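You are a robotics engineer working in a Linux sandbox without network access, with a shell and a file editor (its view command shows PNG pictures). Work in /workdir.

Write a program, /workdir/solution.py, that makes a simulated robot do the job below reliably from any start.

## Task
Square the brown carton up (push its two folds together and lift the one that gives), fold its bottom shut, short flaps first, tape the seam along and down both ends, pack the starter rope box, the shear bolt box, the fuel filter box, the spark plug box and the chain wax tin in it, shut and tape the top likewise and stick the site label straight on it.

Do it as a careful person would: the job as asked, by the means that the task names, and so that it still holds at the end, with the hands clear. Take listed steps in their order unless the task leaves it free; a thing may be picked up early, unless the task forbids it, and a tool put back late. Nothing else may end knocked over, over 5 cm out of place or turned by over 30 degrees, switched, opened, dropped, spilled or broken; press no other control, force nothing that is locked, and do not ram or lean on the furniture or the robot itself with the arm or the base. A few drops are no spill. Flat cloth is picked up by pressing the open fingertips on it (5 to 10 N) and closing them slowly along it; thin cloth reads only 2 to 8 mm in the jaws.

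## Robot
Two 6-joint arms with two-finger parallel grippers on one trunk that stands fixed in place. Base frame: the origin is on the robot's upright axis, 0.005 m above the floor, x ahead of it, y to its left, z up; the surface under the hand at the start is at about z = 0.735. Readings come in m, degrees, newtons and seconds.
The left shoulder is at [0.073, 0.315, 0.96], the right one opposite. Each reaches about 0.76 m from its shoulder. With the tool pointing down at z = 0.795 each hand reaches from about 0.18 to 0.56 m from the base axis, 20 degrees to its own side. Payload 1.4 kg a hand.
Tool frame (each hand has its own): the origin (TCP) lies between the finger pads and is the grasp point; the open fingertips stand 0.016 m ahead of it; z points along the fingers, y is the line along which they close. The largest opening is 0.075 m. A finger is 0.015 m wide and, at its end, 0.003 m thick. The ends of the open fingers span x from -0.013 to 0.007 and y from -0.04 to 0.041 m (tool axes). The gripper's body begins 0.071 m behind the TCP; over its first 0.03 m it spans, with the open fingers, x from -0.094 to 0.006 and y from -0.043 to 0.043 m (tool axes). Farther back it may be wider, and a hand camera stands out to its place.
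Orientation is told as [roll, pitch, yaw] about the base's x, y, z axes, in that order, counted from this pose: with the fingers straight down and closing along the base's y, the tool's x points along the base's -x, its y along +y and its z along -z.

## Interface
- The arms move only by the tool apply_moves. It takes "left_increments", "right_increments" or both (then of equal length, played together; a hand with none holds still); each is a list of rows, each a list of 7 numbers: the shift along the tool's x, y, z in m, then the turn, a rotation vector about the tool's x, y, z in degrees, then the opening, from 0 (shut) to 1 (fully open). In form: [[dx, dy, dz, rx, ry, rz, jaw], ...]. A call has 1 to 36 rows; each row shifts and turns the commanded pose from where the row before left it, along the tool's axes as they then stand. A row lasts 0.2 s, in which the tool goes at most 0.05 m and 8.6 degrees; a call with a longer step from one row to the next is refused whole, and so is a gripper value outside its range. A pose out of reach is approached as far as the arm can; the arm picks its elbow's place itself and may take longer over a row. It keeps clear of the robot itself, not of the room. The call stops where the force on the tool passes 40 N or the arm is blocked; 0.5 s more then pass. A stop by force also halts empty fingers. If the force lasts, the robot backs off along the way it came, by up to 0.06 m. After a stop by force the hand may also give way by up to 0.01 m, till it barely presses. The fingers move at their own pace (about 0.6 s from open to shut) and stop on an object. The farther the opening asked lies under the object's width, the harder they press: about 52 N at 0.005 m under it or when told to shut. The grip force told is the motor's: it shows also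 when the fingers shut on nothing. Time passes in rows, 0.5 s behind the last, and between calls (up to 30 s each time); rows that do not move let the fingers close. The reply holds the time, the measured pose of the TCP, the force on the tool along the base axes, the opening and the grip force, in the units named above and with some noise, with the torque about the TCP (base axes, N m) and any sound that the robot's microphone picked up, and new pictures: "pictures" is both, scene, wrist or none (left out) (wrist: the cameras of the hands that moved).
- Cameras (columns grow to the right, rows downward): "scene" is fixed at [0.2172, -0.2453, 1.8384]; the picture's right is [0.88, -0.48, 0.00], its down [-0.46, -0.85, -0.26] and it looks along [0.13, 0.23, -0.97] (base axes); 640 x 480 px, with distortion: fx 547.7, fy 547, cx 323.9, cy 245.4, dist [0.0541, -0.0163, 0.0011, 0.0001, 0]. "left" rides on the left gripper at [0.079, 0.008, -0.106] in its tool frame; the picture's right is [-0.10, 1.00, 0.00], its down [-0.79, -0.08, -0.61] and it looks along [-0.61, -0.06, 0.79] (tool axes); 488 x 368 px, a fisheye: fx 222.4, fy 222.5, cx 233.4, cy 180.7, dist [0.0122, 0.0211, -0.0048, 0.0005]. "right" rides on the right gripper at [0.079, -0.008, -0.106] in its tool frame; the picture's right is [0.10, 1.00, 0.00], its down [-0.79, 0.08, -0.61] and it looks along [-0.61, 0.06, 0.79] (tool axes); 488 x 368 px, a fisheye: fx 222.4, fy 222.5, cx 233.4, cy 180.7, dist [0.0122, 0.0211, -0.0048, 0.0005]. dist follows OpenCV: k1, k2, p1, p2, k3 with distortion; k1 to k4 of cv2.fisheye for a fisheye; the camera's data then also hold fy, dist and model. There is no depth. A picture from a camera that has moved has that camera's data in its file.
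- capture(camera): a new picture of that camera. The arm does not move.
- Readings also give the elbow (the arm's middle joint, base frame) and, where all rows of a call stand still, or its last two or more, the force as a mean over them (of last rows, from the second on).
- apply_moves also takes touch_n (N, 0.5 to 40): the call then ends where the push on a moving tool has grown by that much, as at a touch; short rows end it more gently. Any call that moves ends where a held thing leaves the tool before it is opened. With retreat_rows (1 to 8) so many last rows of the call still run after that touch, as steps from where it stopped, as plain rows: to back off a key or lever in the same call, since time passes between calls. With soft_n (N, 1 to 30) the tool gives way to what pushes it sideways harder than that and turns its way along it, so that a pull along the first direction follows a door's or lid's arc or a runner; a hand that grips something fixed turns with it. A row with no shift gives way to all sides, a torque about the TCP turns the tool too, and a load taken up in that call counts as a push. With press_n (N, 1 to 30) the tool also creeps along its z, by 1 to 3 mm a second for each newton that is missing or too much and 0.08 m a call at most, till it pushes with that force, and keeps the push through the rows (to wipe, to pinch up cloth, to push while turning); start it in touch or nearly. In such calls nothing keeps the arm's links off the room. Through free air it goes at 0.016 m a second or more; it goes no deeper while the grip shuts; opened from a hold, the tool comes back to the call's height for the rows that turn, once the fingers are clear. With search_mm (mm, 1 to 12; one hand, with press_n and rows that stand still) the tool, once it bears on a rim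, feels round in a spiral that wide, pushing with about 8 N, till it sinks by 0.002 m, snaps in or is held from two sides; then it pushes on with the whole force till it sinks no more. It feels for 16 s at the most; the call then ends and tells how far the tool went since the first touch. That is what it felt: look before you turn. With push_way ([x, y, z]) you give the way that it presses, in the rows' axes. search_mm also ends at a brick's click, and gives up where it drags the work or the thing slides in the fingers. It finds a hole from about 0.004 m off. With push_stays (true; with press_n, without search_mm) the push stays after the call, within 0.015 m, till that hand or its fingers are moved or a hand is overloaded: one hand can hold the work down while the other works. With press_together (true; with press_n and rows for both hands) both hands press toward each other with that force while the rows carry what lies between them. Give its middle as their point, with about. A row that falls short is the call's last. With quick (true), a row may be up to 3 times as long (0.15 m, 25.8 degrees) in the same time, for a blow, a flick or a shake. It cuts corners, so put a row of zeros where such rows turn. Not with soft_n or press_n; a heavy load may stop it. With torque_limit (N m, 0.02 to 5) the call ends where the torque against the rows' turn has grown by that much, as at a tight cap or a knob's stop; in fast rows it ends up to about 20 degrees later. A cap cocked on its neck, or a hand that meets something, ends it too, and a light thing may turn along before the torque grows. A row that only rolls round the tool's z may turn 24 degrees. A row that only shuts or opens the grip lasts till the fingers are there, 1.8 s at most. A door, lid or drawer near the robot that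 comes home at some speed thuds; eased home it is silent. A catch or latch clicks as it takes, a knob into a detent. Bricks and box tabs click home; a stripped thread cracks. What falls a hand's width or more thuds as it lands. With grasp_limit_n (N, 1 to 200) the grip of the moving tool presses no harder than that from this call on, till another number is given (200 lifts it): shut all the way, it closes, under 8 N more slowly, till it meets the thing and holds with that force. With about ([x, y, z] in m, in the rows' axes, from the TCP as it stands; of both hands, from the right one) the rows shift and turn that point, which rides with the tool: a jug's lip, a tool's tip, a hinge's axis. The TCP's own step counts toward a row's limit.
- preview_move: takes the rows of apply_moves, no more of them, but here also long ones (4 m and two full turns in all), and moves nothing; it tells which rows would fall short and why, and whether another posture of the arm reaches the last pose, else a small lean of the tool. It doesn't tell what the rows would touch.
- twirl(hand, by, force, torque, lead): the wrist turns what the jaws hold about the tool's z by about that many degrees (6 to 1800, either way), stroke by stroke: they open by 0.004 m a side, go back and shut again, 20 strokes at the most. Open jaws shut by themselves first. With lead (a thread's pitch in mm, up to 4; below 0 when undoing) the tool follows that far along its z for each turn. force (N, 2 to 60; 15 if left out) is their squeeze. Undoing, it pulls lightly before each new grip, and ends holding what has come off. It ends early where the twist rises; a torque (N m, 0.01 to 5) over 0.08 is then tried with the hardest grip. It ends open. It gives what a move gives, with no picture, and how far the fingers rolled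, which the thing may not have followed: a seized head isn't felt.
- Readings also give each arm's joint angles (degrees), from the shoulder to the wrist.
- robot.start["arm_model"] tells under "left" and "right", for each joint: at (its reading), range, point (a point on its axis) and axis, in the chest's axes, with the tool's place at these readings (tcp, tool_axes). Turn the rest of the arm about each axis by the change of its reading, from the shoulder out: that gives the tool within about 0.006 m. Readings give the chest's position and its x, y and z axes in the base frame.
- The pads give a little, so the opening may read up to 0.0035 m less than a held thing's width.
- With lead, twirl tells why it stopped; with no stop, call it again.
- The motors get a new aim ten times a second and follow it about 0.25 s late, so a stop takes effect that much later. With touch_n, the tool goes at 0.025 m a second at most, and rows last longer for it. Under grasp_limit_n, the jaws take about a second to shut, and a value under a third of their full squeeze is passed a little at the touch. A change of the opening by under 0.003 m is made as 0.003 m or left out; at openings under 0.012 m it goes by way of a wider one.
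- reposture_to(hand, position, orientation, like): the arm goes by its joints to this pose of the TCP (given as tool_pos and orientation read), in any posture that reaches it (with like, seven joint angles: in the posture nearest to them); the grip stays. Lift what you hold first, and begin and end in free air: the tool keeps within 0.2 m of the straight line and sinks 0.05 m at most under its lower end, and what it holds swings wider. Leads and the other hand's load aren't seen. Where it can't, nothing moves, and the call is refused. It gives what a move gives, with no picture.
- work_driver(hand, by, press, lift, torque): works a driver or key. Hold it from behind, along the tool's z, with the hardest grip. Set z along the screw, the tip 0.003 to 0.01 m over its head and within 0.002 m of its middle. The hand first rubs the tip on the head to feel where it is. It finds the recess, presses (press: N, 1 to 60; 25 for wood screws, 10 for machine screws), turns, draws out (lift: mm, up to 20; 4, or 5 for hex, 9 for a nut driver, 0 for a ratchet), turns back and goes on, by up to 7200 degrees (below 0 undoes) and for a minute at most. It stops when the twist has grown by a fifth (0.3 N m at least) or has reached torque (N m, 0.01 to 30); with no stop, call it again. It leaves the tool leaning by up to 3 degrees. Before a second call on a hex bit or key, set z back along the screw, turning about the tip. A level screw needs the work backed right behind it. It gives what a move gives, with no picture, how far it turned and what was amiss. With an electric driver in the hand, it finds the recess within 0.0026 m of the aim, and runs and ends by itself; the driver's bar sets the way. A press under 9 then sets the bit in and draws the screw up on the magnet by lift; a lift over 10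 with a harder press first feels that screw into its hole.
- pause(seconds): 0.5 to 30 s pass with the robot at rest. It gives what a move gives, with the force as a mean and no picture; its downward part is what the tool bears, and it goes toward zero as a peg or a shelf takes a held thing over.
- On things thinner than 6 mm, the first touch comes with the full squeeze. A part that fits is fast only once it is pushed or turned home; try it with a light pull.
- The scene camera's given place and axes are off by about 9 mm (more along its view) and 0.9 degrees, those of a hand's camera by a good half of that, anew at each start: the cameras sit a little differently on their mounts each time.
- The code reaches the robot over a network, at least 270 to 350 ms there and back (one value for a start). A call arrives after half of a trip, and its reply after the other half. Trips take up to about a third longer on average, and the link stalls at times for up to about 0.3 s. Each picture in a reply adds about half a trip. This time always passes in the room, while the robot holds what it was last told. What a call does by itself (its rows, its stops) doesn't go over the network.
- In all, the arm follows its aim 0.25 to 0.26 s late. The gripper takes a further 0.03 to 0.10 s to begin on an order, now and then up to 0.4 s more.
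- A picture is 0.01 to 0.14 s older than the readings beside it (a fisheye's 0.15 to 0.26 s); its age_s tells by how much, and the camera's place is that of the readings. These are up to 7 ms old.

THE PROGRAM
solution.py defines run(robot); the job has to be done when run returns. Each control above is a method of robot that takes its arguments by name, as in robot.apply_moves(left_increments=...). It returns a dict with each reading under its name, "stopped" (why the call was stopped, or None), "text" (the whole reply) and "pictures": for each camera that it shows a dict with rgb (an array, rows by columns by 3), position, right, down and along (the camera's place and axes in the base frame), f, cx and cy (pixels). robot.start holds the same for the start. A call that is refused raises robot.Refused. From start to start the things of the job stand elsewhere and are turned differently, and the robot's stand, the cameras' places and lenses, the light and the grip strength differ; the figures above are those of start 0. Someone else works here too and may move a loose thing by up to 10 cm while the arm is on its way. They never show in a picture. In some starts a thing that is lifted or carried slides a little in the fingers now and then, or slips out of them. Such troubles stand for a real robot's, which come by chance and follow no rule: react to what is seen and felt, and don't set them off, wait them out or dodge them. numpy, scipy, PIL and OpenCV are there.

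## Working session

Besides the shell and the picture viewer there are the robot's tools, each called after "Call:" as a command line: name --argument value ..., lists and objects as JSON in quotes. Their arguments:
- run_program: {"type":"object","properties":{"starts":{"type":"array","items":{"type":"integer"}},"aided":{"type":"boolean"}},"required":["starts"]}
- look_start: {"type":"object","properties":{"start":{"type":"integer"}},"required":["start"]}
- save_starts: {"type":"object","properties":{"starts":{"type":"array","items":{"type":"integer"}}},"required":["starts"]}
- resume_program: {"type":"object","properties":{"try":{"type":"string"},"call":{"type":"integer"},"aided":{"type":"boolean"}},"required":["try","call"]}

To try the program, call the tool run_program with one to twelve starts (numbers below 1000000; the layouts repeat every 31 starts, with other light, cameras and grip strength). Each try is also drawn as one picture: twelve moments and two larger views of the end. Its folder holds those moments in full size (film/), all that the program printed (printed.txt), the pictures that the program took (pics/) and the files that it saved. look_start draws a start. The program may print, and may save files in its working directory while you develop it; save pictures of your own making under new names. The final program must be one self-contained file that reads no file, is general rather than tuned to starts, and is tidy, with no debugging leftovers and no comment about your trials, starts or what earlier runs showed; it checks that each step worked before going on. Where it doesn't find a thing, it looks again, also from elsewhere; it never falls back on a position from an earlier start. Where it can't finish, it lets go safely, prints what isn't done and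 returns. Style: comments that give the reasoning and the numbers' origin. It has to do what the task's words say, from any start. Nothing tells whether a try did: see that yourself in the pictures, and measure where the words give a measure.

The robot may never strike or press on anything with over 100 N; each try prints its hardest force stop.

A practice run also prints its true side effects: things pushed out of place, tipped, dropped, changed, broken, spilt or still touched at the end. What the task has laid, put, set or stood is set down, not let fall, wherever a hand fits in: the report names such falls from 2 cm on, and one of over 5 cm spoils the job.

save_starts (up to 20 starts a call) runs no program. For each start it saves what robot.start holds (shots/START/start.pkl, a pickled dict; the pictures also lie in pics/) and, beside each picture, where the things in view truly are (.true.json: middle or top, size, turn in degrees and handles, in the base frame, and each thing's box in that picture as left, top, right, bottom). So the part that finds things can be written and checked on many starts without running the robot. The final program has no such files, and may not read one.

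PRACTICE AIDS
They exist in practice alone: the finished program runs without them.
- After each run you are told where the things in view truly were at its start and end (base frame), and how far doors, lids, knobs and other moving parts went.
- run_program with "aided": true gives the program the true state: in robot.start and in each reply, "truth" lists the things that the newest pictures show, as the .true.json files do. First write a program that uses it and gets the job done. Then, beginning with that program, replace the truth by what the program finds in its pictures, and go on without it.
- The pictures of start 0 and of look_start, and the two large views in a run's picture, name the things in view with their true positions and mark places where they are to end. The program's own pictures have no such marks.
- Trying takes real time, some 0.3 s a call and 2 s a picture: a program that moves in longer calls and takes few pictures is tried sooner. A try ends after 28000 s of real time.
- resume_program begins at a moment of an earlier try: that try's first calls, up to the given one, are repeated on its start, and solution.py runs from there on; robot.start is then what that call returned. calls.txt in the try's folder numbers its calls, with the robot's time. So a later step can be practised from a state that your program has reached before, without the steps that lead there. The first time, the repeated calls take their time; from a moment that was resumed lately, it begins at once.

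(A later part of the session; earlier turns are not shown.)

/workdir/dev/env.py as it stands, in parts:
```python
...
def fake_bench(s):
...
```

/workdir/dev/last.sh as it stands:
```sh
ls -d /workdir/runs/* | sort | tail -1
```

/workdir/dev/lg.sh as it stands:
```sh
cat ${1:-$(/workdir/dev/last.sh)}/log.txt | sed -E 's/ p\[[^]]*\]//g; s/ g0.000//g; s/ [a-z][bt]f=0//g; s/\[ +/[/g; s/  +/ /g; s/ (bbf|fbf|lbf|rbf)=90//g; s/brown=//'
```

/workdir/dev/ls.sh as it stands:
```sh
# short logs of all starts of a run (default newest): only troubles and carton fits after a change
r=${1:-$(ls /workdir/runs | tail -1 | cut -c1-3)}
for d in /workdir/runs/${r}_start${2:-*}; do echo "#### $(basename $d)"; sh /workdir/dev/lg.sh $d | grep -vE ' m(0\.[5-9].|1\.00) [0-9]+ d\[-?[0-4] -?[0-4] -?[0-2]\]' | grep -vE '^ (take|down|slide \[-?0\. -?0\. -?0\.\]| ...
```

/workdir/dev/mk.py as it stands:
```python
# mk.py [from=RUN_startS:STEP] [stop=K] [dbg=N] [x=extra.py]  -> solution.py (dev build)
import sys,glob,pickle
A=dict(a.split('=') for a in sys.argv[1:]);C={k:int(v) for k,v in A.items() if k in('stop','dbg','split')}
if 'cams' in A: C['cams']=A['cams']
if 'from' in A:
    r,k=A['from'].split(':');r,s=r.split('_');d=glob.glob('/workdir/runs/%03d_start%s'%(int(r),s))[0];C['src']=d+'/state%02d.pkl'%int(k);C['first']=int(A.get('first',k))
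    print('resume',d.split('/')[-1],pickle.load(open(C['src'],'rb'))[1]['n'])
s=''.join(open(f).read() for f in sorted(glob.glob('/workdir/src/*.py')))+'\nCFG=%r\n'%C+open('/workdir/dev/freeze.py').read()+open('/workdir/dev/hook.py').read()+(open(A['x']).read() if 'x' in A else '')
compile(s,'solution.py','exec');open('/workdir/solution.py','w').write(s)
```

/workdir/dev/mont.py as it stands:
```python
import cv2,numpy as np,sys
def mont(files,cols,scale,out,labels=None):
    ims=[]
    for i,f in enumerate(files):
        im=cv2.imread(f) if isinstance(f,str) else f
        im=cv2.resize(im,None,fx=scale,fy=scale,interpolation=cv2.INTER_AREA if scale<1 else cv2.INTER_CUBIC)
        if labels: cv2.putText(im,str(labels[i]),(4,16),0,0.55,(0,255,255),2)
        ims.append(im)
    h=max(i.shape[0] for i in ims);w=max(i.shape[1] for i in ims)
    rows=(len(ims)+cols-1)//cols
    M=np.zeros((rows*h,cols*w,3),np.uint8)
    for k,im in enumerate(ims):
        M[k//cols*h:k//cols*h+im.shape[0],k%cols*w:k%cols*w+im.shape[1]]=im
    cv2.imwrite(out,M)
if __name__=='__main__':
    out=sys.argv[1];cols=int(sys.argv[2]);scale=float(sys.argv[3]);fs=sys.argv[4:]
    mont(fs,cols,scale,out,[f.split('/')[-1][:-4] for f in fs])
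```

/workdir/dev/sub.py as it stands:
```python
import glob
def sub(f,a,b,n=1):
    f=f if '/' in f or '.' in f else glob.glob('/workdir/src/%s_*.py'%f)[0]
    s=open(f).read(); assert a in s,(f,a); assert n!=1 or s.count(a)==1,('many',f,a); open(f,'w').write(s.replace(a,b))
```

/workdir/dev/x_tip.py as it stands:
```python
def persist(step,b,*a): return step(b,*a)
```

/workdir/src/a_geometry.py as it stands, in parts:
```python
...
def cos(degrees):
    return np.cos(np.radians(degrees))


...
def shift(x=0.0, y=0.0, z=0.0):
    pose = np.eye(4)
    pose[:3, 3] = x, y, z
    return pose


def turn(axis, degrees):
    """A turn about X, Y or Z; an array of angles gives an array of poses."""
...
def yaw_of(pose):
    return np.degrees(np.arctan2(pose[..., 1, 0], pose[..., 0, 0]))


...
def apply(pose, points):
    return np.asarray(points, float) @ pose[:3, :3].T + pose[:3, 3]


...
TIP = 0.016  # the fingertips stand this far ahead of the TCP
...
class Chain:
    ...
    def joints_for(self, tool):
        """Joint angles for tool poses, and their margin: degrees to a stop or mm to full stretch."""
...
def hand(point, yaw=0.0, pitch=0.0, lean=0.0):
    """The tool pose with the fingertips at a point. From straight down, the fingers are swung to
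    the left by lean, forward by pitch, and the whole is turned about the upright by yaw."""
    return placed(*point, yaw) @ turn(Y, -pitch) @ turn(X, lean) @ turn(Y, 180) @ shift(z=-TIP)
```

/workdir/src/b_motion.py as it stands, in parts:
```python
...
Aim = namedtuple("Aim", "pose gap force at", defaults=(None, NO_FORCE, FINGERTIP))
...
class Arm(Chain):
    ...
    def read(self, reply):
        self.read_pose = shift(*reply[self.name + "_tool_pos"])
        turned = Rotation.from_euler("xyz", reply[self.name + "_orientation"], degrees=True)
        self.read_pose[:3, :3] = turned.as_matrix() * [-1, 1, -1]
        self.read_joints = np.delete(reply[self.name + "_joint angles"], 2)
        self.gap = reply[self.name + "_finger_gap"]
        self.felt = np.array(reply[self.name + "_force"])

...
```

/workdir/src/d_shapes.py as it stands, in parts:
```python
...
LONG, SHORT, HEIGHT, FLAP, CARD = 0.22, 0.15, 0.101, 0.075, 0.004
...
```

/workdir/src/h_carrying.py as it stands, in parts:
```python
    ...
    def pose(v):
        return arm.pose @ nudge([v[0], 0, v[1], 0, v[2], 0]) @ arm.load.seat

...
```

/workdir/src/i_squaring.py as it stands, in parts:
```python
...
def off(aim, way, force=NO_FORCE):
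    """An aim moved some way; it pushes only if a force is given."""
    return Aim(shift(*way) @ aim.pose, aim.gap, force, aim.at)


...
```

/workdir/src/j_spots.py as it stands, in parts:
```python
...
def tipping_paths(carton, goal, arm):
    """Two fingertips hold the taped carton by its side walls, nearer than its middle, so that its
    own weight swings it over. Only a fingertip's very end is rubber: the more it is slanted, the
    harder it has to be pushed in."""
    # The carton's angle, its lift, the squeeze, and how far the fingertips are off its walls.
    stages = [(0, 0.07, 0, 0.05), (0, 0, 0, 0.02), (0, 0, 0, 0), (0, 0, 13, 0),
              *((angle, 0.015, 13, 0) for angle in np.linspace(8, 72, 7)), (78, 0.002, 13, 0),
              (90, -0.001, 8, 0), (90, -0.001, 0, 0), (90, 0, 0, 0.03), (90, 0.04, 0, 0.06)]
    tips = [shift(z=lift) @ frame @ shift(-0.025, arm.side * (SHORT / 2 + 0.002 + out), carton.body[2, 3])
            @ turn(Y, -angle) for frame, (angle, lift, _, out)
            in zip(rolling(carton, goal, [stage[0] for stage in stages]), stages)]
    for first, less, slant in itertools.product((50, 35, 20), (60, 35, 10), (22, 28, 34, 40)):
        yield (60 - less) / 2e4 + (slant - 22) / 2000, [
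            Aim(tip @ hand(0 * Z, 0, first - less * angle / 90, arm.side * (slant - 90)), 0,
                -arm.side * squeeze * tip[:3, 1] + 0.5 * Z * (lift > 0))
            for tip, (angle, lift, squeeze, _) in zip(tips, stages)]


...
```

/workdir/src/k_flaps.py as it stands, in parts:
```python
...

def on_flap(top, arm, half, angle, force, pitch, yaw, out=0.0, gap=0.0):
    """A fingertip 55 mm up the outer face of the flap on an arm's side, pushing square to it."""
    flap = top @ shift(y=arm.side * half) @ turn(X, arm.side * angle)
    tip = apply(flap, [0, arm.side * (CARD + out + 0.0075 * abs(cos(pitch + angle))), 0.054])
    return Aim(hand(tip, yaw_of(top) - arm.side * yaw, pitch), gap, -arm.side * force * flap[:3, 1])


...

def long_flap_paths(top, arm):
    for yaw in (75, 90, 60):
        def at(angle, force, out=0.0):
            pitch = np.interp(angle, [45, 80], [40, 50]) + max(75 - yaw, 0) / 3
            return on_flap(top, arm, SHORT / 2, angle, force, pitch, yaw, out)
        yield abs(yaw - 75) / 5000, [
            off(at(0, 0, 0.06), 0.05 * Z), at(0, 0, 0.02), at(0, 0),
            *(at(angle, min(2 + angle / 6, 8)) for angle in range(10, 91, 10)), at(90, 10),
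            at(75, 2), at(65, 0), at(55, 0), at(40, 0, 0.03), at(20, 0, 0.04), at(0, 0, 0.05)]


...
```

```bash
cd /workdir && sh dev/lg.sh
```

```text
== 2 stand it on end #52 t=0 cpu=0
 tip [0.4 -0.05] -96 ['right']
 fit #55 carton [0.405 -0.056] [-95 87 2 0 1 1] m0.97 1315 d[0 0 0] lw=87 [0.412, -0.054] -95
 > 3/17 #57 t=173 |l e[-4 0 -2] 1d F[1 0 -1] g0 |r e[-1 0 4] 0d F[0 1 -1] g32 lw=87 [0.413, -0.054] -95
 > 6/17 #59 t=176 |l e[-4 0 -2] 1d F[0 0 0] g0 |r e[1 1 5] 1d F[-2 0 -1] g8 bbf=-6 lw=85 [0.406, -0.05] -96
 > 9/17 #61 t=180 |l e[-4 0 -2] 1d F[1 0 -2] g0 |r e[1 1 2] 1d F[-2 -1 -3] g3 bbf=-4 lw=84 [0.348, -0.034] -97
 > 12/17 #63 t=184 |l e[-4 0 -2] 1d F[1 0 -1] g0 |r e[-1 3 5] 1d F[-4 -1 -1] g3 lw=83 [0.332, -0.029] -95
 > 15/17 #65 t=187 |l e[-4 0 -2] 1d F[1 0 -1] g0 |r e[-1 3 8] 1d F[1 1 1] g40 lw=83 [0.332, -0.029] -95
 > 17/17 #67 t=190 |l e[-4 0 -2] 1d F[0 1 0] g0 |r e[0 1 2] 1d F[-5 0 -3] g40 lw=83 [0.332, -0.029] -95
 fit #69 carton [0.402 -0.042] [-96 83 1 0 1 1] m0.93 1277 d[2 8 0] lw=83 [0.332, -0.029] -95
== 3 fold the bottom's short flaps #69 t=196 cpu=5
 spot [0.402 -0.042] -95 0.015 here
 fit #71 carton [0.401 -0.043] [-98 80 1 -1 1 0] m0.89 708 d[0 -1 -2] lw=83 [0.332, -0.029] -95
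 > 3/11 #73 t=209 |l e[0 -1 0] 0d F[3 1 -1] g36 |r e[-1 1 2] 0d F[3 -2 0] g37 lw=83 [0.332, -0.029] -95
 > 6/11 #75 t=213 |l e[-7 -4 -10] 2d F[-2 3 0] g36 |r e[-2 4 -2] 1d F[-2 -2 0] g37 lbf=2 lw=37 rbf=3 [0.328, -0.049] -36
 > 9/11 #77 t=217 |l e[-5 14 0] 3d F[-3 4 4] g36 |r e[0 -12 -1] 3d F[-2 -3 6] g37 bbf=-3 fbf=-2 lbf=4 lw=20 rbf=4 [0.332, -0.037] -27
 > 11/11 #79 t=225 |l e[-3 9 37] 3d F[-2 4 15] g36 |r e[4 -1 35] 4d F[-4 -4 16] g37 bbf=-3 fbf=-3 lbf=4 lw=18 rbf=3 [0.333, -0.034] -27
 folded |l e[-3 9 37] 3d F[-2 4 15] g36 |r e[4 -1 35] 4d F[-4 -4 16] g37 bbf=-3 fbf=-3 lbf=4 lw=18 rbf=3 [0.333, -0.034] -27
 > 3/6 #81 t=229 |l e[-4 2 -3] 1d F[2 -1 0] g36 |r e[2 -2 0] 1d F[3 0 0] g37 lbf=2 lw=19 rbf=2 [0.329, -0.042] -28
 > 6/6 #83 t=233 |l e[-2 0 -1] 1d F[0 -1 -1] g36 |r e[-1 0 2] 0d F[0 0 -2] g37 lw=48 [0.336, -0.103] -29
 fit #84 carton NO [0.377 -0.049] [-106 83 -1 90 0 90] m0.26 1095 d[-24 -6 -8] lw=48 [0.336, -0.103] -29
 fit #84 carton NO [0.626 0.076] [-132 87 2 90 1 90] m0.32 1152 d[225 119 -34] lw=48 [0.336, -0.103] -29
 fit #86 carton NO [0.36 -0.028] [-73 57 1 90 0 108] m0.21 1273 d[-41 15 25] lw=48 [0.336, -0.103] -29
 fit #86 carton NO [0.302 -0.205] [-92 67 1 89 1 126] m0.35 1244 d[-99 -162 6] lw=48 [0.336, -0.103] -29
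 fit #88 carton NO [0.385 -0.028] [-107 92 1 90 1 90] m0.25 1464 d[-16 16 -9] lw=48 [0.336, -0.103] -29
 fit #88 carton [0.403 -0.072] [-29 50 1 90 -2 75] m0.62 1207 d[2 -29 68] lw=48 [0.336, -0.103] -29
 FAILED #88 the flaps did not go down
fold_flaps:2011 <- fold_short_flaps:2293 <- persist:2448 <- run:2433
 > fail #89 t=247 |l e[-1 0 3] 0d F[2 0 0] g36 |r e[0 -1 -2] 1d F[2 0 1] g37 lw=48 [0.336, -0.103] -29
```

```bash
cd /workdir && python3 - <<'E'
exec(open('/workdir/dev/sub.py').read())
f=glob.glob('/workdir/src/k_*.py')[0];s=open(f).read()
a=s.index("def on_flap(");e=s.index("def long_flap_paths")
s=s[:a]+'''def on_flap(top, arm, half, angle, force, pitch, yaw, out=0.0):
    """A fingertip 55 mm up the outer face of the flap on an arm's side, pushing square to it."""
    flap = top @ shift(y=arm.side * half) @ turn(X, arm.side * angle)
    tip = apply(flap, [0, arm.side * (CARD + out + 0.0075 * abs(cos(pitch + angle))), 0.054])
    return Aim(hand(tip, yaw_of(top) - arm.side * yaw, pitch), 0, -arm.side * force * flap[:3, 1])


def short_flap_paths(top, arm):
    """Bent right down into the carton, the short flaps spring back to level. The bare tube would
    slip sideways off the fingers' shells and fold up, so each hand starts astride its flap and
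    pushes with a rubber pad. Half way it shuts and rolls its straight side toward the hinge."""
    for yaw in (90, 82, 74):
        def at(angle, force, out=0.0, astride=0.0):
            pitch = np.interp(angle, [0, 45, 90, 140, 160], [35, 42, 36, 23, 14])
            aim = on_flap(top @ shift(z=-CARD), arm, LONG / 2, angle, force, pitch, yaw,
                          out - 0.0075 * astride * cos(pitch + angle))
            gap = 0.036 * astride
            return aim._replace(pose=aim.pose @ turn(Z, -arm.side * 95 * astride) @ shift(y=-arm.side * gap / 2), gap=gap)
        yield (90 - yaw) / 3000, [
            off(at(0, 0, 0.012, 1), 0.06 * Z), at(0, 0, 0.012, 1), at(0, 0, 0, 1),
            *(at(angle, min(1 + angle / 12, 4.5), 0, np.interp(angle, [45, 61], [1, 0]))
              for angle in (6, 25, 45, 53, 61, 80, 100, 120, 140, 160)),
            at(140, 1), at(120, 0), at(100, 0), at(75, 0), at(50, 0, 0.03), at(35, 0, 0.06)]


'''+s[e:]
open(f,'w').write(s)
sub('j','''Aim(tip @ hand(0 * Z, 0, first - less * angle / 90, arm.side * (slant - 90)), 0,''','''Aim(tip @ turn(Y, less * angle / 90 - first) @ hand(0 * Z, -90 * arm.side, 90 - slant), 0,''')
sub('j','''own weight swings it over. Only a fingertip's very end is rubber: the more it is slanted, the
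    harder it has to be pushed in."""''','''own weight swings it over. Of shut fingers, only the tips' corner on the camera's side is rubber,
    and it touches only if they are slanted by less than about 40 degrees."""''')
E
python3 - <<'E'
exec(open('/workdir/dev/env.py').read())
b=fake_bench(20)
for arm in b.arms:
    p=next(short_flap_paths(shift(.4,0,.176),arm))[1]
    for a in p[2:9:2]: print(arm.name,apply(a.pose,[0,a.gap/2,TIP]),apply(a.pose,[0,-a.gap/2,TIP]),'x',a.pose[:3,0],arm.joints_for(a.pose)[0].round())
E
python3 dev/mk.py from=97_10:3 stop=4 split=2 x=dev/x_tip.py cams=wrist
```

```text
left [0.4   0.114 0.226] [0.403 0.085 0.247] x [-0.996 -0.071  0.05 ] [13. 26. 79. 67. 56. 21.]
left [0.4   0.091 0.223] [0.403 0.063 0.245] x [-0.996 -0.068  0.055] [15. 26. 82. 61. 52. 24.]
left [0.4   0.07  0.208] [0.388 0.06  0.217] x [-0.737  0.51  -0.443] [ 20.  23.  87.  54.  52. -17.]
left [0.4   0.058 0.189] [0.4   0.058 0.189] x [-0.     0.795 -0.606] [ 25.  19.  94.  49.  57. -59.]
right [ 0.403 -0.085  0.247] [ 0.4   -0.114  0.226] x [-0.996  0.071  0.05 ] [14. 24. 82. 65. 56. 22.]
right [ 0.403 -0.063  0.245] [ 0.4   -0.091  0.223] x [-0.996  0.068  0.055] [16. 24. 84. 60. 53. 25.]
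right [ 0.388 -0.06   0.217] [ 0.4   -0.07   0.208] x [-0.737 -0.51  -0.443] [ 21.  21.  90.  53.  52. -15.]
right [ 0.4   -0.058  0.189] [ 0.4   -0.058  0.189] x [-0.    -0.795 -0.606] [ 27.  18.  96.  48.  57. -58.]
resume 097_start10 69
```

Call:
resume_program --try "097_start10" --call 69 --aided true

```text
start 10: the program ran to its end; ended at 245 s after 23 calls; force stops 0; side effects: none; picture: runs/098_start10/film.png
truly, at the start (base frame, m): brown carton middle [0.426, 0.021, 0.749], turned -101.0 degrees; starter rope box middle [0.487, 0.37, 0.759], turned -33.0 degrees; brown carton inside top [0.382, 0.029, 0.825], turned -101.0 degrees; shear bolt box middle [0.371, 0.429, 0.762], turned -177.0 degrees; fuel filter box middle [0.416, 0.199, 0.766], turned 159.0 degrees; spark plug box middle [0.403, 0.295, 0.76], turned 174.0 degrees; chain wax tin middle [0.207, -0.452, 0.764], turned 79.0 degrees; site label middle [0.569, 0.213, 0.822], turned -101.0 degrees; brown carton back bottom flap middle [0.311, -0.11, 0.758], turned to 0.0 degrees (shut 90.0, open 0.0); brown carton back wall middle [0.398, -0.127, 0.758], turned to 178.0 degrees (shut 90.0, open 0.0); brown carton front bottom flap middle [0.339, 0.037, 0.749], turned to 0.0 degrees (shut 90.0, open 0.0); brown carton left bottom flap middle [0.349, 0.071, 0.755], turned to 0.0 degrees (shut 90.0, open 0.0); brown carton left wall middle [0.432, 0.055, 0.755], turned to 2.0 degrees (shut 90.0, open 0.0); brown carton back top flap middle [0.486, -0.143, 0.758], turned to 0.0 degrees (shut 90.0, open 0.0); label feeder middle [0.594, 0.208, 0.784], turned -101.0 degrees; brown carton front top flap middle [0.513, 0.004, 0.749], turned to 0.0 degrees (shut 90.0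, open 0.0)
truly, at the end (base frame, m): brown carton middle [0.334, -0.029, 0.873], turned -96.0 degrees; starter rope box middle [0.487, 0.37, 0.759], turned -33.0 degrees; brown carton inside top [0.41, -0.037, 0.918], turned -96.0 degrees; shear bolt box middle [0.371, 0.429, 0.762], turned -177.0 degrees; fuel filter box middle [0.481, 0.486, 0.766], turned -156.0 degrees; spark plug box middle [0.403, 0.295, 0.76], turned 174.0 degrees; chain wax tin middle [0.207, -0.452, 0.764], turned 79.0 degrees; site label middle [0.569, 0.213, 0.822], turned -101.0 degrees; brown carton left bottom flap middle [0.417, 0.033, 0.915], turned to 97.6 degrees (shut 90.0, open 0.0); brown carton right bottom flap middle [0.403, -0.114, 0.914], turned to 99.7 degrees (shut 90.0, open 0.0); brown carton left wall middle [0.422, 0.071, 0.873], turned to 87.4 degrees (shut 90.0, open 0.0); brown carton right wall middle [0.398, -0.152, 0.873], turned to 87.4 degrees (shut 90.0, open 0.0); brown carton front bottom flap middle [0.333, -0.029, 0.962], turned to -1.5 degrees (shut 90.0, open 0.0); brown carton back bottom flap middle [0.487, -0.052, 0.962], turned to -1.5 degrees (shut 90.0, open 0.0); brown carton back wall middle [0.486, -0.052, 0.873], turned to 92.6 degrees (shut 90.0, open 0.0); brown carton left top flap middle [0.422, 0.071, 0.789], turned to 0.0 degrees (shut 90.0, open 0.0)
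truly, parts that move: brown carton back bottom flap turns from 90 (shut) to 0 (open) degrees: 0 at the start, -6.4 to 1.3 on the way, -1.5 at the end; brown carton back wall turns from 90 (shut) to 0 (open) degrees: 178 at the start, 92.5 to 178 on the way, 92.6 at the end; brown carton front bottom flap turns from 90 (shut) to 0 (open) degrees: 0 at the start, -2.8 to 1.3 on the way, -1.5 at the end; brown carton left bottom flap turns from 90 (shut) to 0 (open) degrees: 0 at the start, 0 to 162.7 on the way, 97.6 at the end; brown carton left wall turns from 90 (shut) to 0 (open) degrees: 2 at the start, 2 to 87.5 on the way, 87.4 at the end; brown carton back top flap turns from 90 (shut) to 0 (open) degrees: 0 at the start, 0 to 0 on the way, 0 at the end; brown carton front top flap turns from 90 (shut) to 0 (open) degrees: 0 at the start, 0 to 0 on the way, 0 at the end; brown carton left top flap turns from 90 (shut) to 0 (open) degrees: 0 at the start, 0 to 0 on the way, 0 at the end
```

```bash
cd /workdir && sh dev/lg.sh
```

```text
== 3 fold the bottom's short flaps #69 t=0 cpu=0
 spot [0.402 -0.042] -95 0.015 here
 fit #71 carton [0.402 -0.043] [-96 84 2 1 3 0] m0.81 1561 d[1 -1 0] lw=83 [0.332, -0.029] -95
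 > 2/13 #73 t=206 |l e[-1 -1 -2] 0d F[4 -1 1] g36 |r e[-1 1 0] 0d F[3 1 2] g37 lw=83 [0.332, -0.029] -95
 > 4/13 #75 t=208 |l e[0 -1 -1] 0d F[2 1 2] g36 |r e[0 0 1] 0d F[2 -2 1] g37 lbf=5 lw=83 rbf=5 [0.333, -0.03] -96
 > 6/13 #77 t=211 |l e[1 6 -3] 2d F[4 4 5] g36 |r e[2 -4 -1] 1d F[0 -4 5] g37 bbf=-2 fbf=-2 lbf=39 lw=83 rbf=40 [0.333, -0.03] -96
 > 8/13 #79 t=220 |l e[-5 -15 9] 3d F[0 -1 5] g0 |r e[-4 11 8] 3d F[0 0 5] g0 fbf=-2 lbf=60 lw=85 rbf=55 [0.335, -0.028] -96
 > 10/13 #81 t=223 |l e[-2 -7 -3] 1d F[-2 0 1] g0 |r e[-5 8 1] 2d F[-2 1 2] g0 lbf=98 lw=87 rbf=95 [0.334, -0.028] -96
 > 12/13 #83 t=226 |l e[-3 8 -3] 2d F[-1 -1 2] g0 |r e[-2 -3 -1] 1d F[-1 2 2] g0 lbf=141 lw=87 rbf=143 [0.334, -0.029] -96
 > 13/13 #85 t=234 |l e[-2 10 -1] 2d F[-3 0 1] g0 |r e[-6 -5 1] 1d F[-2 2 2] g0 lbf=162 lw=87 rbf=165 [0.334, -0.029] -96
 folded |l e[-2 10 -1] 2d F[-3 0 1] g0 |r e[-6 -5 1] 1d F[-2 2 2] g0 lbf=162 lw=87 rbf=165 [0.334, -0.029] -96
 > 2/6 #87 t=237 |l e[-1 -3 -1] 0d F[3 -2 2] g0 |r e[-1 2 1] 0d F[1 1 0] g0 lbf=113 lw=87 rbf=115 [0.334, -0.029] -96
 > 4/6 #89 t=240 |l e[-2 -1 -2] 0d F[2 -2 0] g0 |r e[-2 0 0] 0d F[2 1 0] g0 lbf=97 lw=87 rbf=99 [0.334, -0.029] -96
 > 6/6 #91 t=244 |l e[-2 -3 0] 0d F[-2 0 -2] g0 |r e[-1 0 1] 0d F[0 1 -2] g0 lbf=97 lw=87 rbf=99 [0.334, -0.029] -96
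 fit #92 carton [0.403 -0.037] [-97 86 -1 90 -1 91] m0.85 1024 d[1 6 -1] lbf=97 lw=87 rbf=99 [0.334, -0.029] -96
== END #92 t=245
```

```bash
cd /workdir && python3 - <<'E'
exec(open('/workdir/dev/sub.py').read())
sub('k','[0, 45, 90, 140, 160], [35, 42, 36, 23, 14]','[0, 45, 61, 90, 140, 155], [35, 42, 46, 36, 23, 16]')
sub('k','''            gap = 0.036 * astride
            return aim._replace(pose=aim.pose @ turn(Z, -arm.side * 95 * astride) @ shift(y=-arm.side * gap / 2), gap=gap)
''','''            gap = 0.036 * astride
            rolled = turn(Z, -arm.side * 90 * astride) @ turn(Y, -15 * astride)
            return aim._replace(pose=aim.pose @ shift(0.005 * astride, 0, TIP) @ rolled
                                @ shift(0, -arm.side * gap / 2, -TIP), gap=gap)
''')
sub('k','80, 100, 120, 140, 160))','80, 100, 120, 140, 155))')
E
python3 dev/mk.py stop=8 dbg=0
```

```text
(no output)
```

Call:
run_program --starts '[0,8,29,3]' --aided true

```text
start 0: the program ran to its end; ended at 300 s after 86 calls; force stops 0; side effects: none; picture: runs/099_start0/film.png
truly, at the start (base frame, m): starter rope box middle [0.285, 0.084, 0.747], turned 69.0 degrees; brown carton inside top [0.428, 0.096, 0.814], turned -97.0 degrees; shear bolt box middle [0.244, 0.434, 0.75], turned -151.0 degrees; fuel filter box middle [0.38, 0.435, 0.754], turned -156.0 degrees; spark plug box middle [0.293, 0.236, 0.748], turned -94.0 degrees; chain wax tin middle [0.37, -0.466, 0.753], turned -73.0 degrees; site label middle [0.487, 0.297, 0.81], turned -84.0 degrees; red tape gun middle [0.451, -0.296, 0.764], turned 11.0 degrees; brown carton right wall middle [0.45, -0.094, 0.739], turned to 2.0 degrees (shut 90.0, open 0.0); brown carton right bottom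 flap middle [0.366, -0.083, 0.739], turned to -0.0 degrees (shut 90.0, open 0.0); brown carton right top flap middle [0.535, -0.103, 0.739], turned to -0.0 degrees (shut 90.0, open 0.0); brown carton back wall middle [0.455, -0.058, 0.746], turned to 178.0 degrees (shut 90.0, open 0.0); brown carton back bottom flap middle [0.366, -0.048, 0.746], turned to 0.0 degrees (shut 90.0, open 0.0); brown carton back top flap middle [0.543, -0.069, 0.746], turned to 0.0 degrees (shut 90.0, open 0.0)
truly, at the end (base frame, m): brown carton middle [0.437, -0.07, 0.737], turned -97.0 degrees; starter rope box middle [0.493, 0.448, 0.747], turned 18.0 degrees; shear bolt box middle [0.244, 0.434, 0.75], turned -151.0 degrees; fuel filter box middle [0.38, 0.435, 0.754], turned -156.0 degrees; spark plug box middle [0.293, 0.236, 0.748], turned -94.0 degrees; chain wax tin middle [0.37, -0.466, 0.753], turned -73.0 degrees; site label middle [0.487, 0.297, 0.81], turned -84.0 degrees; brown carton back bottom flap middle [0.346, -0.079, 0.889], turned to -0.4 degrees (shut 90.0, open 0.0); brown carton left bottom flap middle [0.365, 0.041, 0.813], turned to 0.0 degrees (shut 90.0, open 0.0); brown carton right bottom flap middle [0.337, -0.18, 0.813], turned to 0.0 degrees (shut 90.0, open 0.0); brown carton back wall middle [0.434, -0.09, 0.889], turned to 97.7 degrees (shut 90.0, open 0.0); brown carton left wall middle [0.45, 0.031, 0.813], turned to 82.3 degrees (shut 90.0, open 0.0); brown carton right wall middle [0.422, -0.191, 0.813], turned to 82.3 degrees (shut 90.0, open 0.0); brown carton back top flap middle [0.523, -0.101, 0.889], turned to 0.4 degrees (shut 90.0, open 0.0); brown carton left top flap middle [0.534, 0.02, 0.813], turned to 0.0 degrees (shut 90.0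, open 0.0); brown carton right top flap middle [0.506, -0.202, 0.813], turned to -0.0 degrees (shut 90.0, open 0.0)
truly, parts that move: brown carton right wall turns from 90 (shut) to 0 (open) degrees: 2 at the start, 2 to 135 on the way, 82.3 at the end; brown carton right bottom flap turns from 90 (shut) to 0 (open) degrees: -0 at the start, -0 to -0 on the way, 0 at the end; brown carton right top flap turns from 90 (shut) to 0 (open) degrees: -0 at the start, -0 to -0 on the way, -0 at the end; brown carton back wall turns from 90 (shut) to 0 (open) degrees: 178 at the start, 45 to 178 on the way, 97.7 at the end; brown carton back bottom flap turns from 90 (shut) to 0 (open) degrees: 0 at the start, -0.4 to 0 on the way, -0.4 at the end; brown carton back top flap turns from 90 (shut) to 0 (open) degrees: 0 at the start, 0 to 0.4 on the way, 0.4 at the end; brown carton left bottom flap turns from 90 (shut) to 0 (open) degrees: 0 at the start, 0 to 0 on the way, 0 at the end; brown carton left wall turns from 90 (shut) to 0 (open) degrees: 2 at the start, 2 to 135 on the way, 82.3 at the end
Once more, since the carton did not tip over.
Once more, since the carton did not tip over.
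Once more, since the carton did not tip over.
FAIL the carton did not tip over

start 8: the program ran to its end; ended at 286 s after 62 calls; force stops 0; side effects: none; picture: runs/099_start8/film.png
truly, at the start (base frame, m): brown carton middle [0.477, -0.003, 0.734], turned -114.0 degrees; starter rope box middle [0.444, 0.215, 0.744], turned 88.0 degrees; brown carton inside top [0.436, 0.014, 0.811], turned -114.0 degrees; shear bolt box middle [0.32, 0.206, 0.747], turned 39.0 degrees; fuel filter box middle [0.397, 0.314, 0.751], turned -21.0 degrees; spark plug box middle [0.322, 0.073, 0.745], turned -94.0 degrees; chain wax tin middle [0.414, -0.569, 0.75], turned -140.0 degrees; site label middle [0.584, 0.201, 0.807], turned -77.0 degrees; brown carton back bottom flap middle [0.335, -0.105, 0.743], turned to 0.0 degrees (shut 90.0, open 0.0); brown carton back wall middle [0.417, -0.141, 0.743], turned to 178.0 degrees (shut 90.0, open 0.0); brown carton left bottom flap middle [0.413, 0.063, 0.74], turned to 0.0 degrees (shut 90.0, open 0.0); brown carton front bottom flap middle [0.395, 0.032, 0.734], turned to 0.0 degrees (shut 90.0, open 0.0); brown carton back top flap middle [0.498, -0.176, 0.743], turned to 0.0 degrees (shut 90.0, open 0.0); brown carton left wall middle [0.491, 0.029, 0.74], turned to 2.0 degrees (shut 90.0, open 0.0); red tape gun middle [0.392, -0.367, 0.761], turned -5.0 degrees; label feeder middle [0.609, 0.207, 0.77], turned -77.0 degrees
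truly, at the end (base frame, m): brown carton middle [0.328, -0.143, 0.734], turned -84.0 degrees; starter rope box middle [0.444, 0.215, 0.744], turned 88.0 degrees; shear bolt box middle [0.32, 0.206, 0.747], turned 39.0 degrees; fuel filter box middle [0.397, 0.314, 0.751], turned -21.0 degrees; spark plug box middle [0.322, 0.073, 0.745], turned -94.0 degrees; chain wax tin middle [0.414, -0.569, 0.75], turned -140.0 degrees; site label middle [0.584, 0.201, 0.807], turned -77.0 degrees; brown carton back bottom flap middle [0.241, -0.167, 0.886], turned to 1.5 degrees (shut 90.0, open 0.0); brown carton back wall middle [0.329, -0.158, 0.887], turned to 95.6 degrees (shut 90.0, open 0.0); brown carton right bottom flap middle [0.255, -0.27, 0.81], turned to 1.3 degrees (shut 90.0, open 0.0); brown carton right wall middle [0.34, -0.262, 0.81], turned to 84.4 degrees (shut 90.0, open 0.0); brown carton left wall middle [0.317, -0.039, 0.811], turned to 84.4 degrees (shut 90.0, open 0.0); brown carton back top flap middle [0.417, -0.149, 0.887], turned to 0.3 degrees (shut 90.0, open 0.0); brown carton left top flap middle [0.401, -0.031, 0.811], turned to 0.0 degrees (shut 90.0, open 0.0); brown carton left bottom flap middle [0.232, -0.048, 0.811], turned to 0.0 degrees (shut 90.0, open 0.0); brown carton right top flap middle [0.424, -0.253, 0.81], turned to 0.0 degrees (shut 90.0, open 0.0)
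truly, parts that move: brown carton back bottom flap turns from 90 (shut) to 0 (open) degrees: 0 at the start, 0 to 1.6 on the way, 1.5 at the end; brown carton back wall turns from 90 (shut) to 0 (open) degrees: 178 at the start, 45 to 178 on the way, 95.6 at the end; brown carton left bottom flap turns from 90 (shut) to 0 (open) degrees: 0 at the start, 0 to 0 on the way, 0 at the end; brown carton front bottom flap turns from 90 (shut) to 0 (open) degrees: 0 at the start, 0 to 0.7 on the way, 0.7 at the end; brown carton back top flap turns from 90 (shut) to 0 (open) degrees: 0 at the start, 0 to 0.3 on the way, 0.3 at the end; brown carton left wall turns from 90 (shut) to 0 (open) degrees: 2 at the start, 2 to 135 on the way, 84.4 at the end; brown carton right wall turns from 90 (shut) to 0 (open) degrees: 2 at the start, 2 to 135 on the way, 84.4 at the end; brown carton right bottom flap turns from 90 (shut) to 0 (open) degrees: -0 at the start, -0 to 1.3 on the way, 1.3 at the end
Once more, since the carton did not tip over.
Once more, since there is no room to tip the carton.
Once more, since there is no room to tip the carton.
FAIL there is no room to tip the carton

start 29: the program ran to its end; ended at 282 s after 74 calls; force stops 0; side effects: none; picture: runs/099_start29/film.png
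truly, at the start (base frame, m): brown carton middle [0.372, -0.087, 0.75], turned -88.0 degrees; starter rope box middle [0.488, 0.338, 0.76], turned -155.0 degrees; brown carton inside top [0.327, -0.088, 0.826], turned -88.0 degrees; shear bolt box middle [0.358, 0.243, 0.763], turned -155.0 degrees; fuel filter box middle [0.391, 0.119, 0.767], turned -26.0 degrees; spark plug box middle [0.298, 0.126, 0.761], turned -99.0 degrees; chain wax tin middle [0.219, -0.616, 0.765], turned -48.0 degrees; site label middle [0.538, 0.153, 0.823], turned -97.0 degrees; brown carton front bottom flap middle [0.283, -0.089, 0.75], turned to 0.0 degrees (shut 90.0, open 0.0); brown carton left bottom flap middle [0.286, -0.054, 0.756], turned to 0.0 degrees (shut 90.0, open 0.0); brown carton back bottom flap middle [0.288, -0.239, 0.759], turned to 0.0 degrees (shut 90.0, open 0.0); brown carton left wall middle [0.371, -0.052, 0.756], turned to 2.0 degrees (shut 90.0, open 0.0); brown carton back wall middle [0.376, -0.236, 0.759], turned to 178.0 degrees (shut 90.0, open 0.0); brown carton front top flap middle [0.461, -0.084, 0.75], turned to 0.0 degrees (shut 90.0, open 0.0); brown carton left top flap middle [0.456, -0.049, 0.756], turned to 0.0 degrees (shut 90.0, open 0.0); brown carton back top flap middle [0.465, -0.234, 0.759], turned to 0.0 degrees (shut 90.0, open 0.0)
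truly, at the end (base frame, m): brown carton middle [0.417, -0.163, 0.75], turned -99.0 degrees; starter rope box middle [0.488, 0.338, 0.76], turned -155.0 degrees; shear bolt box middle [0.358, 0.243, 0.763], turned -155.0 degrees; fuel filter box middle [0.345, 0.344, 0.767], turned 45.0 degrees; spark plug box middle [0.298, 0.126, 0.761], turned -99.0 degrees; chain wax tin middle [0.219, -0.616, 0.765], turned -48.0 degrees; site label middle [0.538, 0.153, 0.823], turned -97.0 degrees; brown carton back bottom flap middle [0.326, -0.169, 0.902], turned to -0.6 degrees (shut 90.0, open 0.0); brown carton left bottom flap middle [0.349, -0.049, 0.826], turned to 0.0 degrees (shut 90.0, open 0.0); brown carton right bottom flap middle [0.313, -0.27, 0.825], turned to -0.0 degrees (shut 90.0, open 0.0); brown carton back wall middle [0.414, -0.183, 0.902], turned to 97.9 degrees (shut 90.0, open 0.0); brown carton left wall middle [0.433, -0.063, 0.826], turned to 82.1 degrees (shut 90.0, open 0.0); brown carton right wall middle [0.397, -0.284, 0.826], turned to 82.1 degrees (shut 90.0, open 0.0); brown carton front bottom flap middle [0.329, -0.149, 0.75], turned to 0.7 degrees (shut 90.0, open 0.0); brown carton left top flap middle [0.517, -0.077, 0.826], turned to -0.0 degrees (shut 90.0, open 0.0); brown carton back top flap middle [0.501, -0.198, 0.902], turned to 0.4 degrees (shut 90.0, open 0.0)
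truly, parts that move: brown carton front bottom flap turns from 90 (shut) to 0 (open) degrees: 0 at the start, 0 to 1.3 on the way, 0.7 at the end; brown carton left bottom flap turns from 90 (shut) to 0 (open) degrees: 0 at the start, 0 to 0 on the way, 0 at the end; brown carton back bottom flap turns from 90 (shut) to 0 (open) degrees: 0 at the start, -0.6 to 0 on the way, -0.6 at the end; brown carton left wall turns from 90 (shut) to 0 (open) degrees: 2 at the start, 2 to 135 on the way, 82.1 at the end; brown carton back wall turns from 90 (shut) to 0 (open) degrees: 178 at the start, 45 to 178 on the way, 97.9 at the end; brown carton front top flap turns from 90 (shut) to 0 (open) degrees: 0 at the start, 0 to 0 on the way, 0 at the end; brown carton left top flap turns from 90 (shut) to 0 (open) degrees: 0 at the start, 0 to 0 on the way, -0 at the end; brown carton back top flap turns from 90 (shut) to 0 (open) degrees: 0 at the start, 0 to 0.4 on the way, 0.4 at the end
Once more, since the carton did not tip over.
Once more, since the carton did not tip over.
Once more, since the carton did not tip over.
FAIL the carton did not tip over

start 3: the program ran to its end; ended at 230 s after 84 calls; force stops 0; side effects: none; picture: runs/099_start3/film.png
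truly, at the start (base frame, m): brown carton middle [0.422, -0.038, 0.743], turned -60.0 degrees; starter rope box middle [0.396, 0.312, 0.753], turned 151.0 degrees; brown carton inside top [0.383, -0.06, 0.82], turned -60.0 degrees; shear bolt box middle [0.568, 0.333, 0.756], turned -64.0 degrees; fuel filter box middle [0.428, 0.145, 0.76], turned -136.0 degrees; spark plug box middle [0.316, 0.21, 0.754], turned 13.0 degrees; chain wax tin middle [0.5, -0.513, 0.759], turned 35.0 degrees; site label middle [0.542, 0.187, 0.817], turned -74.0 degrees; brown carton left bottom flap middle [0.331, -0.05, 0.75], turned to 0.0 degrees (shut 90.0, open 0.0); brown carton front bottom flap middle [0.345, -0.083, 0.743], turned to 0.0 degrees (shut 90.0, open 0.0); brown carton back bottom flap middle [0.42, -0.212, 0.752], turned to 0.0 degrees (shut 90.0, open 0.0); brown carton left wall middle [0.404, -0.008, 0.75], turned to 2.0 degrees (shut 90.0, open 0.0); brown carton right bottom flap middle [0.441, -0.241, 0.746], turned to -0.0 degrees (shut 90.0, open 0.0); brown carton back wall middle [0.497, -0.168, 0.752], turned to 178.0 degrees (shut 90.0, open 0.0); brown carton left top flap middle [0.478, 0.035, 0.75], turned to 0.0 degrees (shut 90.0, open 0.0); brown carton front top flap middle [0.499, 0.006, 0.743], turned to 0.0 degrees (shut 90.0, open 0.0)
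truly, at the end (base frame, m): brown carton middle [0.415, -0.029, 0.743], turned -61.0 degrees; starter rope box middle [0.396, 0.312, 0.753], turned 151.0 degrees; brown carton inside top [0.376, -0.05, 0.82], turned -61.0 degrees; shear bolt box middle [0.568, 0.333, 0.756], turned -64.0 degrees; fuel filter box middle [0.428, 0.145, 0.76], turned -136.0 degrees; spark plug box middle [0.316, 0.21, 0.754], turned 13.0 degrees; chain wax tin middle [0.5, -0.513, 0.759], turned 35.0 degrees; site label middle [0.542, 0.187, 0.817], turned -74.0 degrees; label feeder middle [0.567, 0.194, 0.779], turned -74.0 degrees; brown carton left top flap middle [0.473, 0.043, 0.755], turned to -0.0 degrees (shut 90.0, open 0.0); brown carton left wall middle [0.398, 0.003, 0.755], turned to 6.1 degrees (shut 90.0, open 0.0); brown carton front top flap middle [0.493, 0.014, 0.743], turned to 0.0 degrees (shut 90.0, open 0.0); brown carton left bottom flap middle [0.324, -0.038, 0.755], turned to 0.0 degrees (shut 90.0, open 0.0); brown carton front bottom flap middle [0.337, -0.071, 0.743], turned to 0.0 degrees (shut 90.0, open 0.0); brown carton back top flap middle [0.565, -0.117, 0.763], turned to 0.0 degrees (shut 90.0, open 0.0); brown carton back wall middle [0.487, -0.16, 0.763], turned to 173.9 degrees (shut 90.0, open 0.0)
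truly, parts that move: brown carton left bottom flap turns from 90 (shut) to 0 (open) degrees: 0 at the start, 0 to 0 on the way, 0 at the end; brown carton front bottom flap turns from 90 (shut) to 0 (open) degrees: 0 at the start, 0 to 0 on the way, 0 at the end; brown carton back bottom flap turns from 90 (shut) to 0 (open) degrees: 0 at the start, 0 to 0 on the way, 0 at the end; brown carton left wall turns from 90 (shut) to 0 (open) degrees: 2 at the start, 2 to 30 on the way, 6.1 at the end; brown carton right bottom flap turns from 90 (shut) to 0 (open) degrees: -0 at the start, -0.2 to -0 on the way, -0.2 at the end; brown carton back wall turns from 90 (shut) to 0 (open) degrees: 178 at the start, 150 to 178 on the way, 173.9 at the end; brown carton left top flap turns from 90 (shut) to 0 (open) degrees: 0 at the start, 0 to 0 on the way, -0 at the end; brown carton front top flap turns from 90 (shut) to 0 (open) degrees: 0 at the start, 0 to 0 on the way, 0 at the end
Once more, since the carton does not stay square.
Once more, since the carton does not stay square.
Once more, since the grasp missed the fuel filter box.
Once more, since the grasp missed the fuel filter box.
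Once more, since the grasp missed the fuel filter box.
Once more, since the grasp missed the fuel filter box.
FAIL a move ended early (out of reach)
```

```bash
cd /workdir && sh dev/ls.sh
```

```text
#### 099_start0
== 0 #0
== 1 #18
 slide [0.1 -0.075 8. ]
 park starter rope
 park tape gun
 fit #40 [0.376 -0.069] [-89 2 1 1 4 1] m0.96 1442 d[7 5 0]
gave True 14 |l e[-4 0 -1] 0d F[0 7 9] g0 |r e[-16 16 -5] 5d F[1 -12 6] g49
 fit #51 [0.366 -0.078] [-91 85 1 1 4 1] m0.85 748 d[-11 7 -2] lw=87
== 2 #51
 tip [0.34 -0.075] -102 ['right']
 fit #57 [0.395 -0.076] [-89 87 0 1 1 2] m0.97 1464 d[27 -1 3] lw=86
 FAILED #57 the did not tip over
 tip [0.38 -0.075] -90 ['left']
 fit #65 [0.412 -0.077] [-92 85 0 1 1 2] m0.95 1526 d[18 1 -3] lw=84
 FAILED #65 the did not tip over
 tip [0.4 -0.05] -90 ['left']
 fit #74 [0.425 -0.071] [-97 84 0 1 1 2] m0.92 1498 d[13 7 -6] lw=83
 FAILED #74 the did not tip over
 tip [0.4 -0.075] -96 ['right']
 fit #83 [0.429 -0.079] [-97 83 1 2 0 3] m0.95 1510 d[4 -8 0] lw=82
 FAILED #83 the did not tip over
tip_over:1882 <- stand_up:2294 <- persist:1401 <- run:2439
#### 099_start29
== 0 #0
== 1 #18
 park fuel filter
gave True 14 |l e[-4 1 -2] 1d F[0 9 12] g0 |r e[-19 23 -4] 6d F[-3 -9 6] g49
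 fit #38 [0.369 -0.173] [-90 84 1 0 0 2] m0.90 743 d[0 7 -2] lw=87
== 2 #38
 tip [0.3 -0.1] -96 ['right']
 fit #44 [0.392 -0.17 ] [-94 85 1 -1 1 2] m0.93 1369 d[22 1 -4] lw=86
 FAILED #44 the did not tip over
 tip [0.3 -0.1] -96 ['right']
 fit #53 [0.398 -0.17 ] [-96 83 2 -1 1 4] m0.94 1367 d[4 -1 -3] lw=84
 FAILED #53 the did not tip over
 tip [0.3 -0.1] -96 ['right']
 fit #62 [0.401 -0.174] [-98 81 2 -2 1 5] m0.93 1335 d[3 -2 -3] lw=83
 FAILED #62 the did not tip over
 tip [0.32 -0.125] -102 ['right']
 FAILED #71 the did not tip over
tip_over:1882 <- stand_up:2294 <- persist:1401 <- run:2439
#### 099_start3
== 0 #0
== 1 #18
 park tape gun
gave True 14 |l e[0 2 -3] 1d F[-5 8 10] g0 |r e[-13 4 -8] 3d F[4 -8 2] g70
 fit #38 NO [0.471 -0.134] [-60 107 0 0 1 1] m0.17 692 d[8 -16 0] lw=6
 fit #38 [0.449 -0.091] [-61 5 1 0 1 0] m0.89 1161 d[-14 27 -1] lw=6
 FAILED #38 the does not stay square
 fit #46 NO [0.46 -0.128] [-39 73 1 0 1 0] m0.09 657 d[3 -23 22] lw=6
 fit #46 [0.449 -0.091] [-61 4 1 1 1 0] m0.87 1088 d[-8 15 0] lw=6
 FAILED #46 the does not stay square
 park fuel filter
 FAILED #52 the grasp missed the fuel filter
 FAILED #58 the grasp missed the fuel filter
 FAILED #64 the grasp missed the fuel filter
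 FAILED #70 the grasp missed the fuel filter
 park fuel filter
 FAILED #78 the grasp missed the fuel filter
 !! #80 {'right hand out of reach, approached as far as the arm can': 'row 6 (row 6: joint 4 at its end (1 is at the shoulder); short by 0.003 m and 2.0 degrees)'} |l e[4 9 17] 5d F[3 -3 0] g61 |r e[-39 8 18] 14d F[0 0 2] g69
 FAILED #81 a move ended early (out of reach)
move:316 <- _mv:2404 <- recover:1424 <- persist:1403 <- make_way:1765 <- make_room:1662 <- square_up:1701 <- persist:1401 <- run:2439
#### 099_start8
== 0 #0
== 1 #18
 slide [0.1 0.05 8. ]
 park tape gun
 fit #31 [0.445 -0.173] [-103 2 0 1 5 2] m0.91 1106 d[0 10 3]
 slide [0.02 0. 0. ]
gave True 14 |l e[-2 1 -4] 1d F[0 6 9] g0 |r e[-12 15 -6] 4d F[-2 -9 2] g49
 fit #46 [0.432 -0.199] [-102 83 0 1 5 2] m0.82 880 d[-8 7 1] lw=87
== 2 #46
 tip [0.38 -0.15] -90 ['left']
 fit #53 NO [0.356 -0.15 ] [-92 81 0 0 2 4] m0.20 1328 d[-77 45 11] lw=84
 fit #53 [0.321 -0.15 ] [-84 84 0 0 3 0] m0.71 1221 d[-112 46 19] lw=84
 FAILED #53 the did not tip over
 FAILED #55 there is no room to tip the
 FAILED #57 there is no room to tip the
 FAILED #59 there is no room to tip the
needed:1153 <- choose:1158 <- tip_over:1867 <- stand_up:2294 <- persist:1401 <- run:2439
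```

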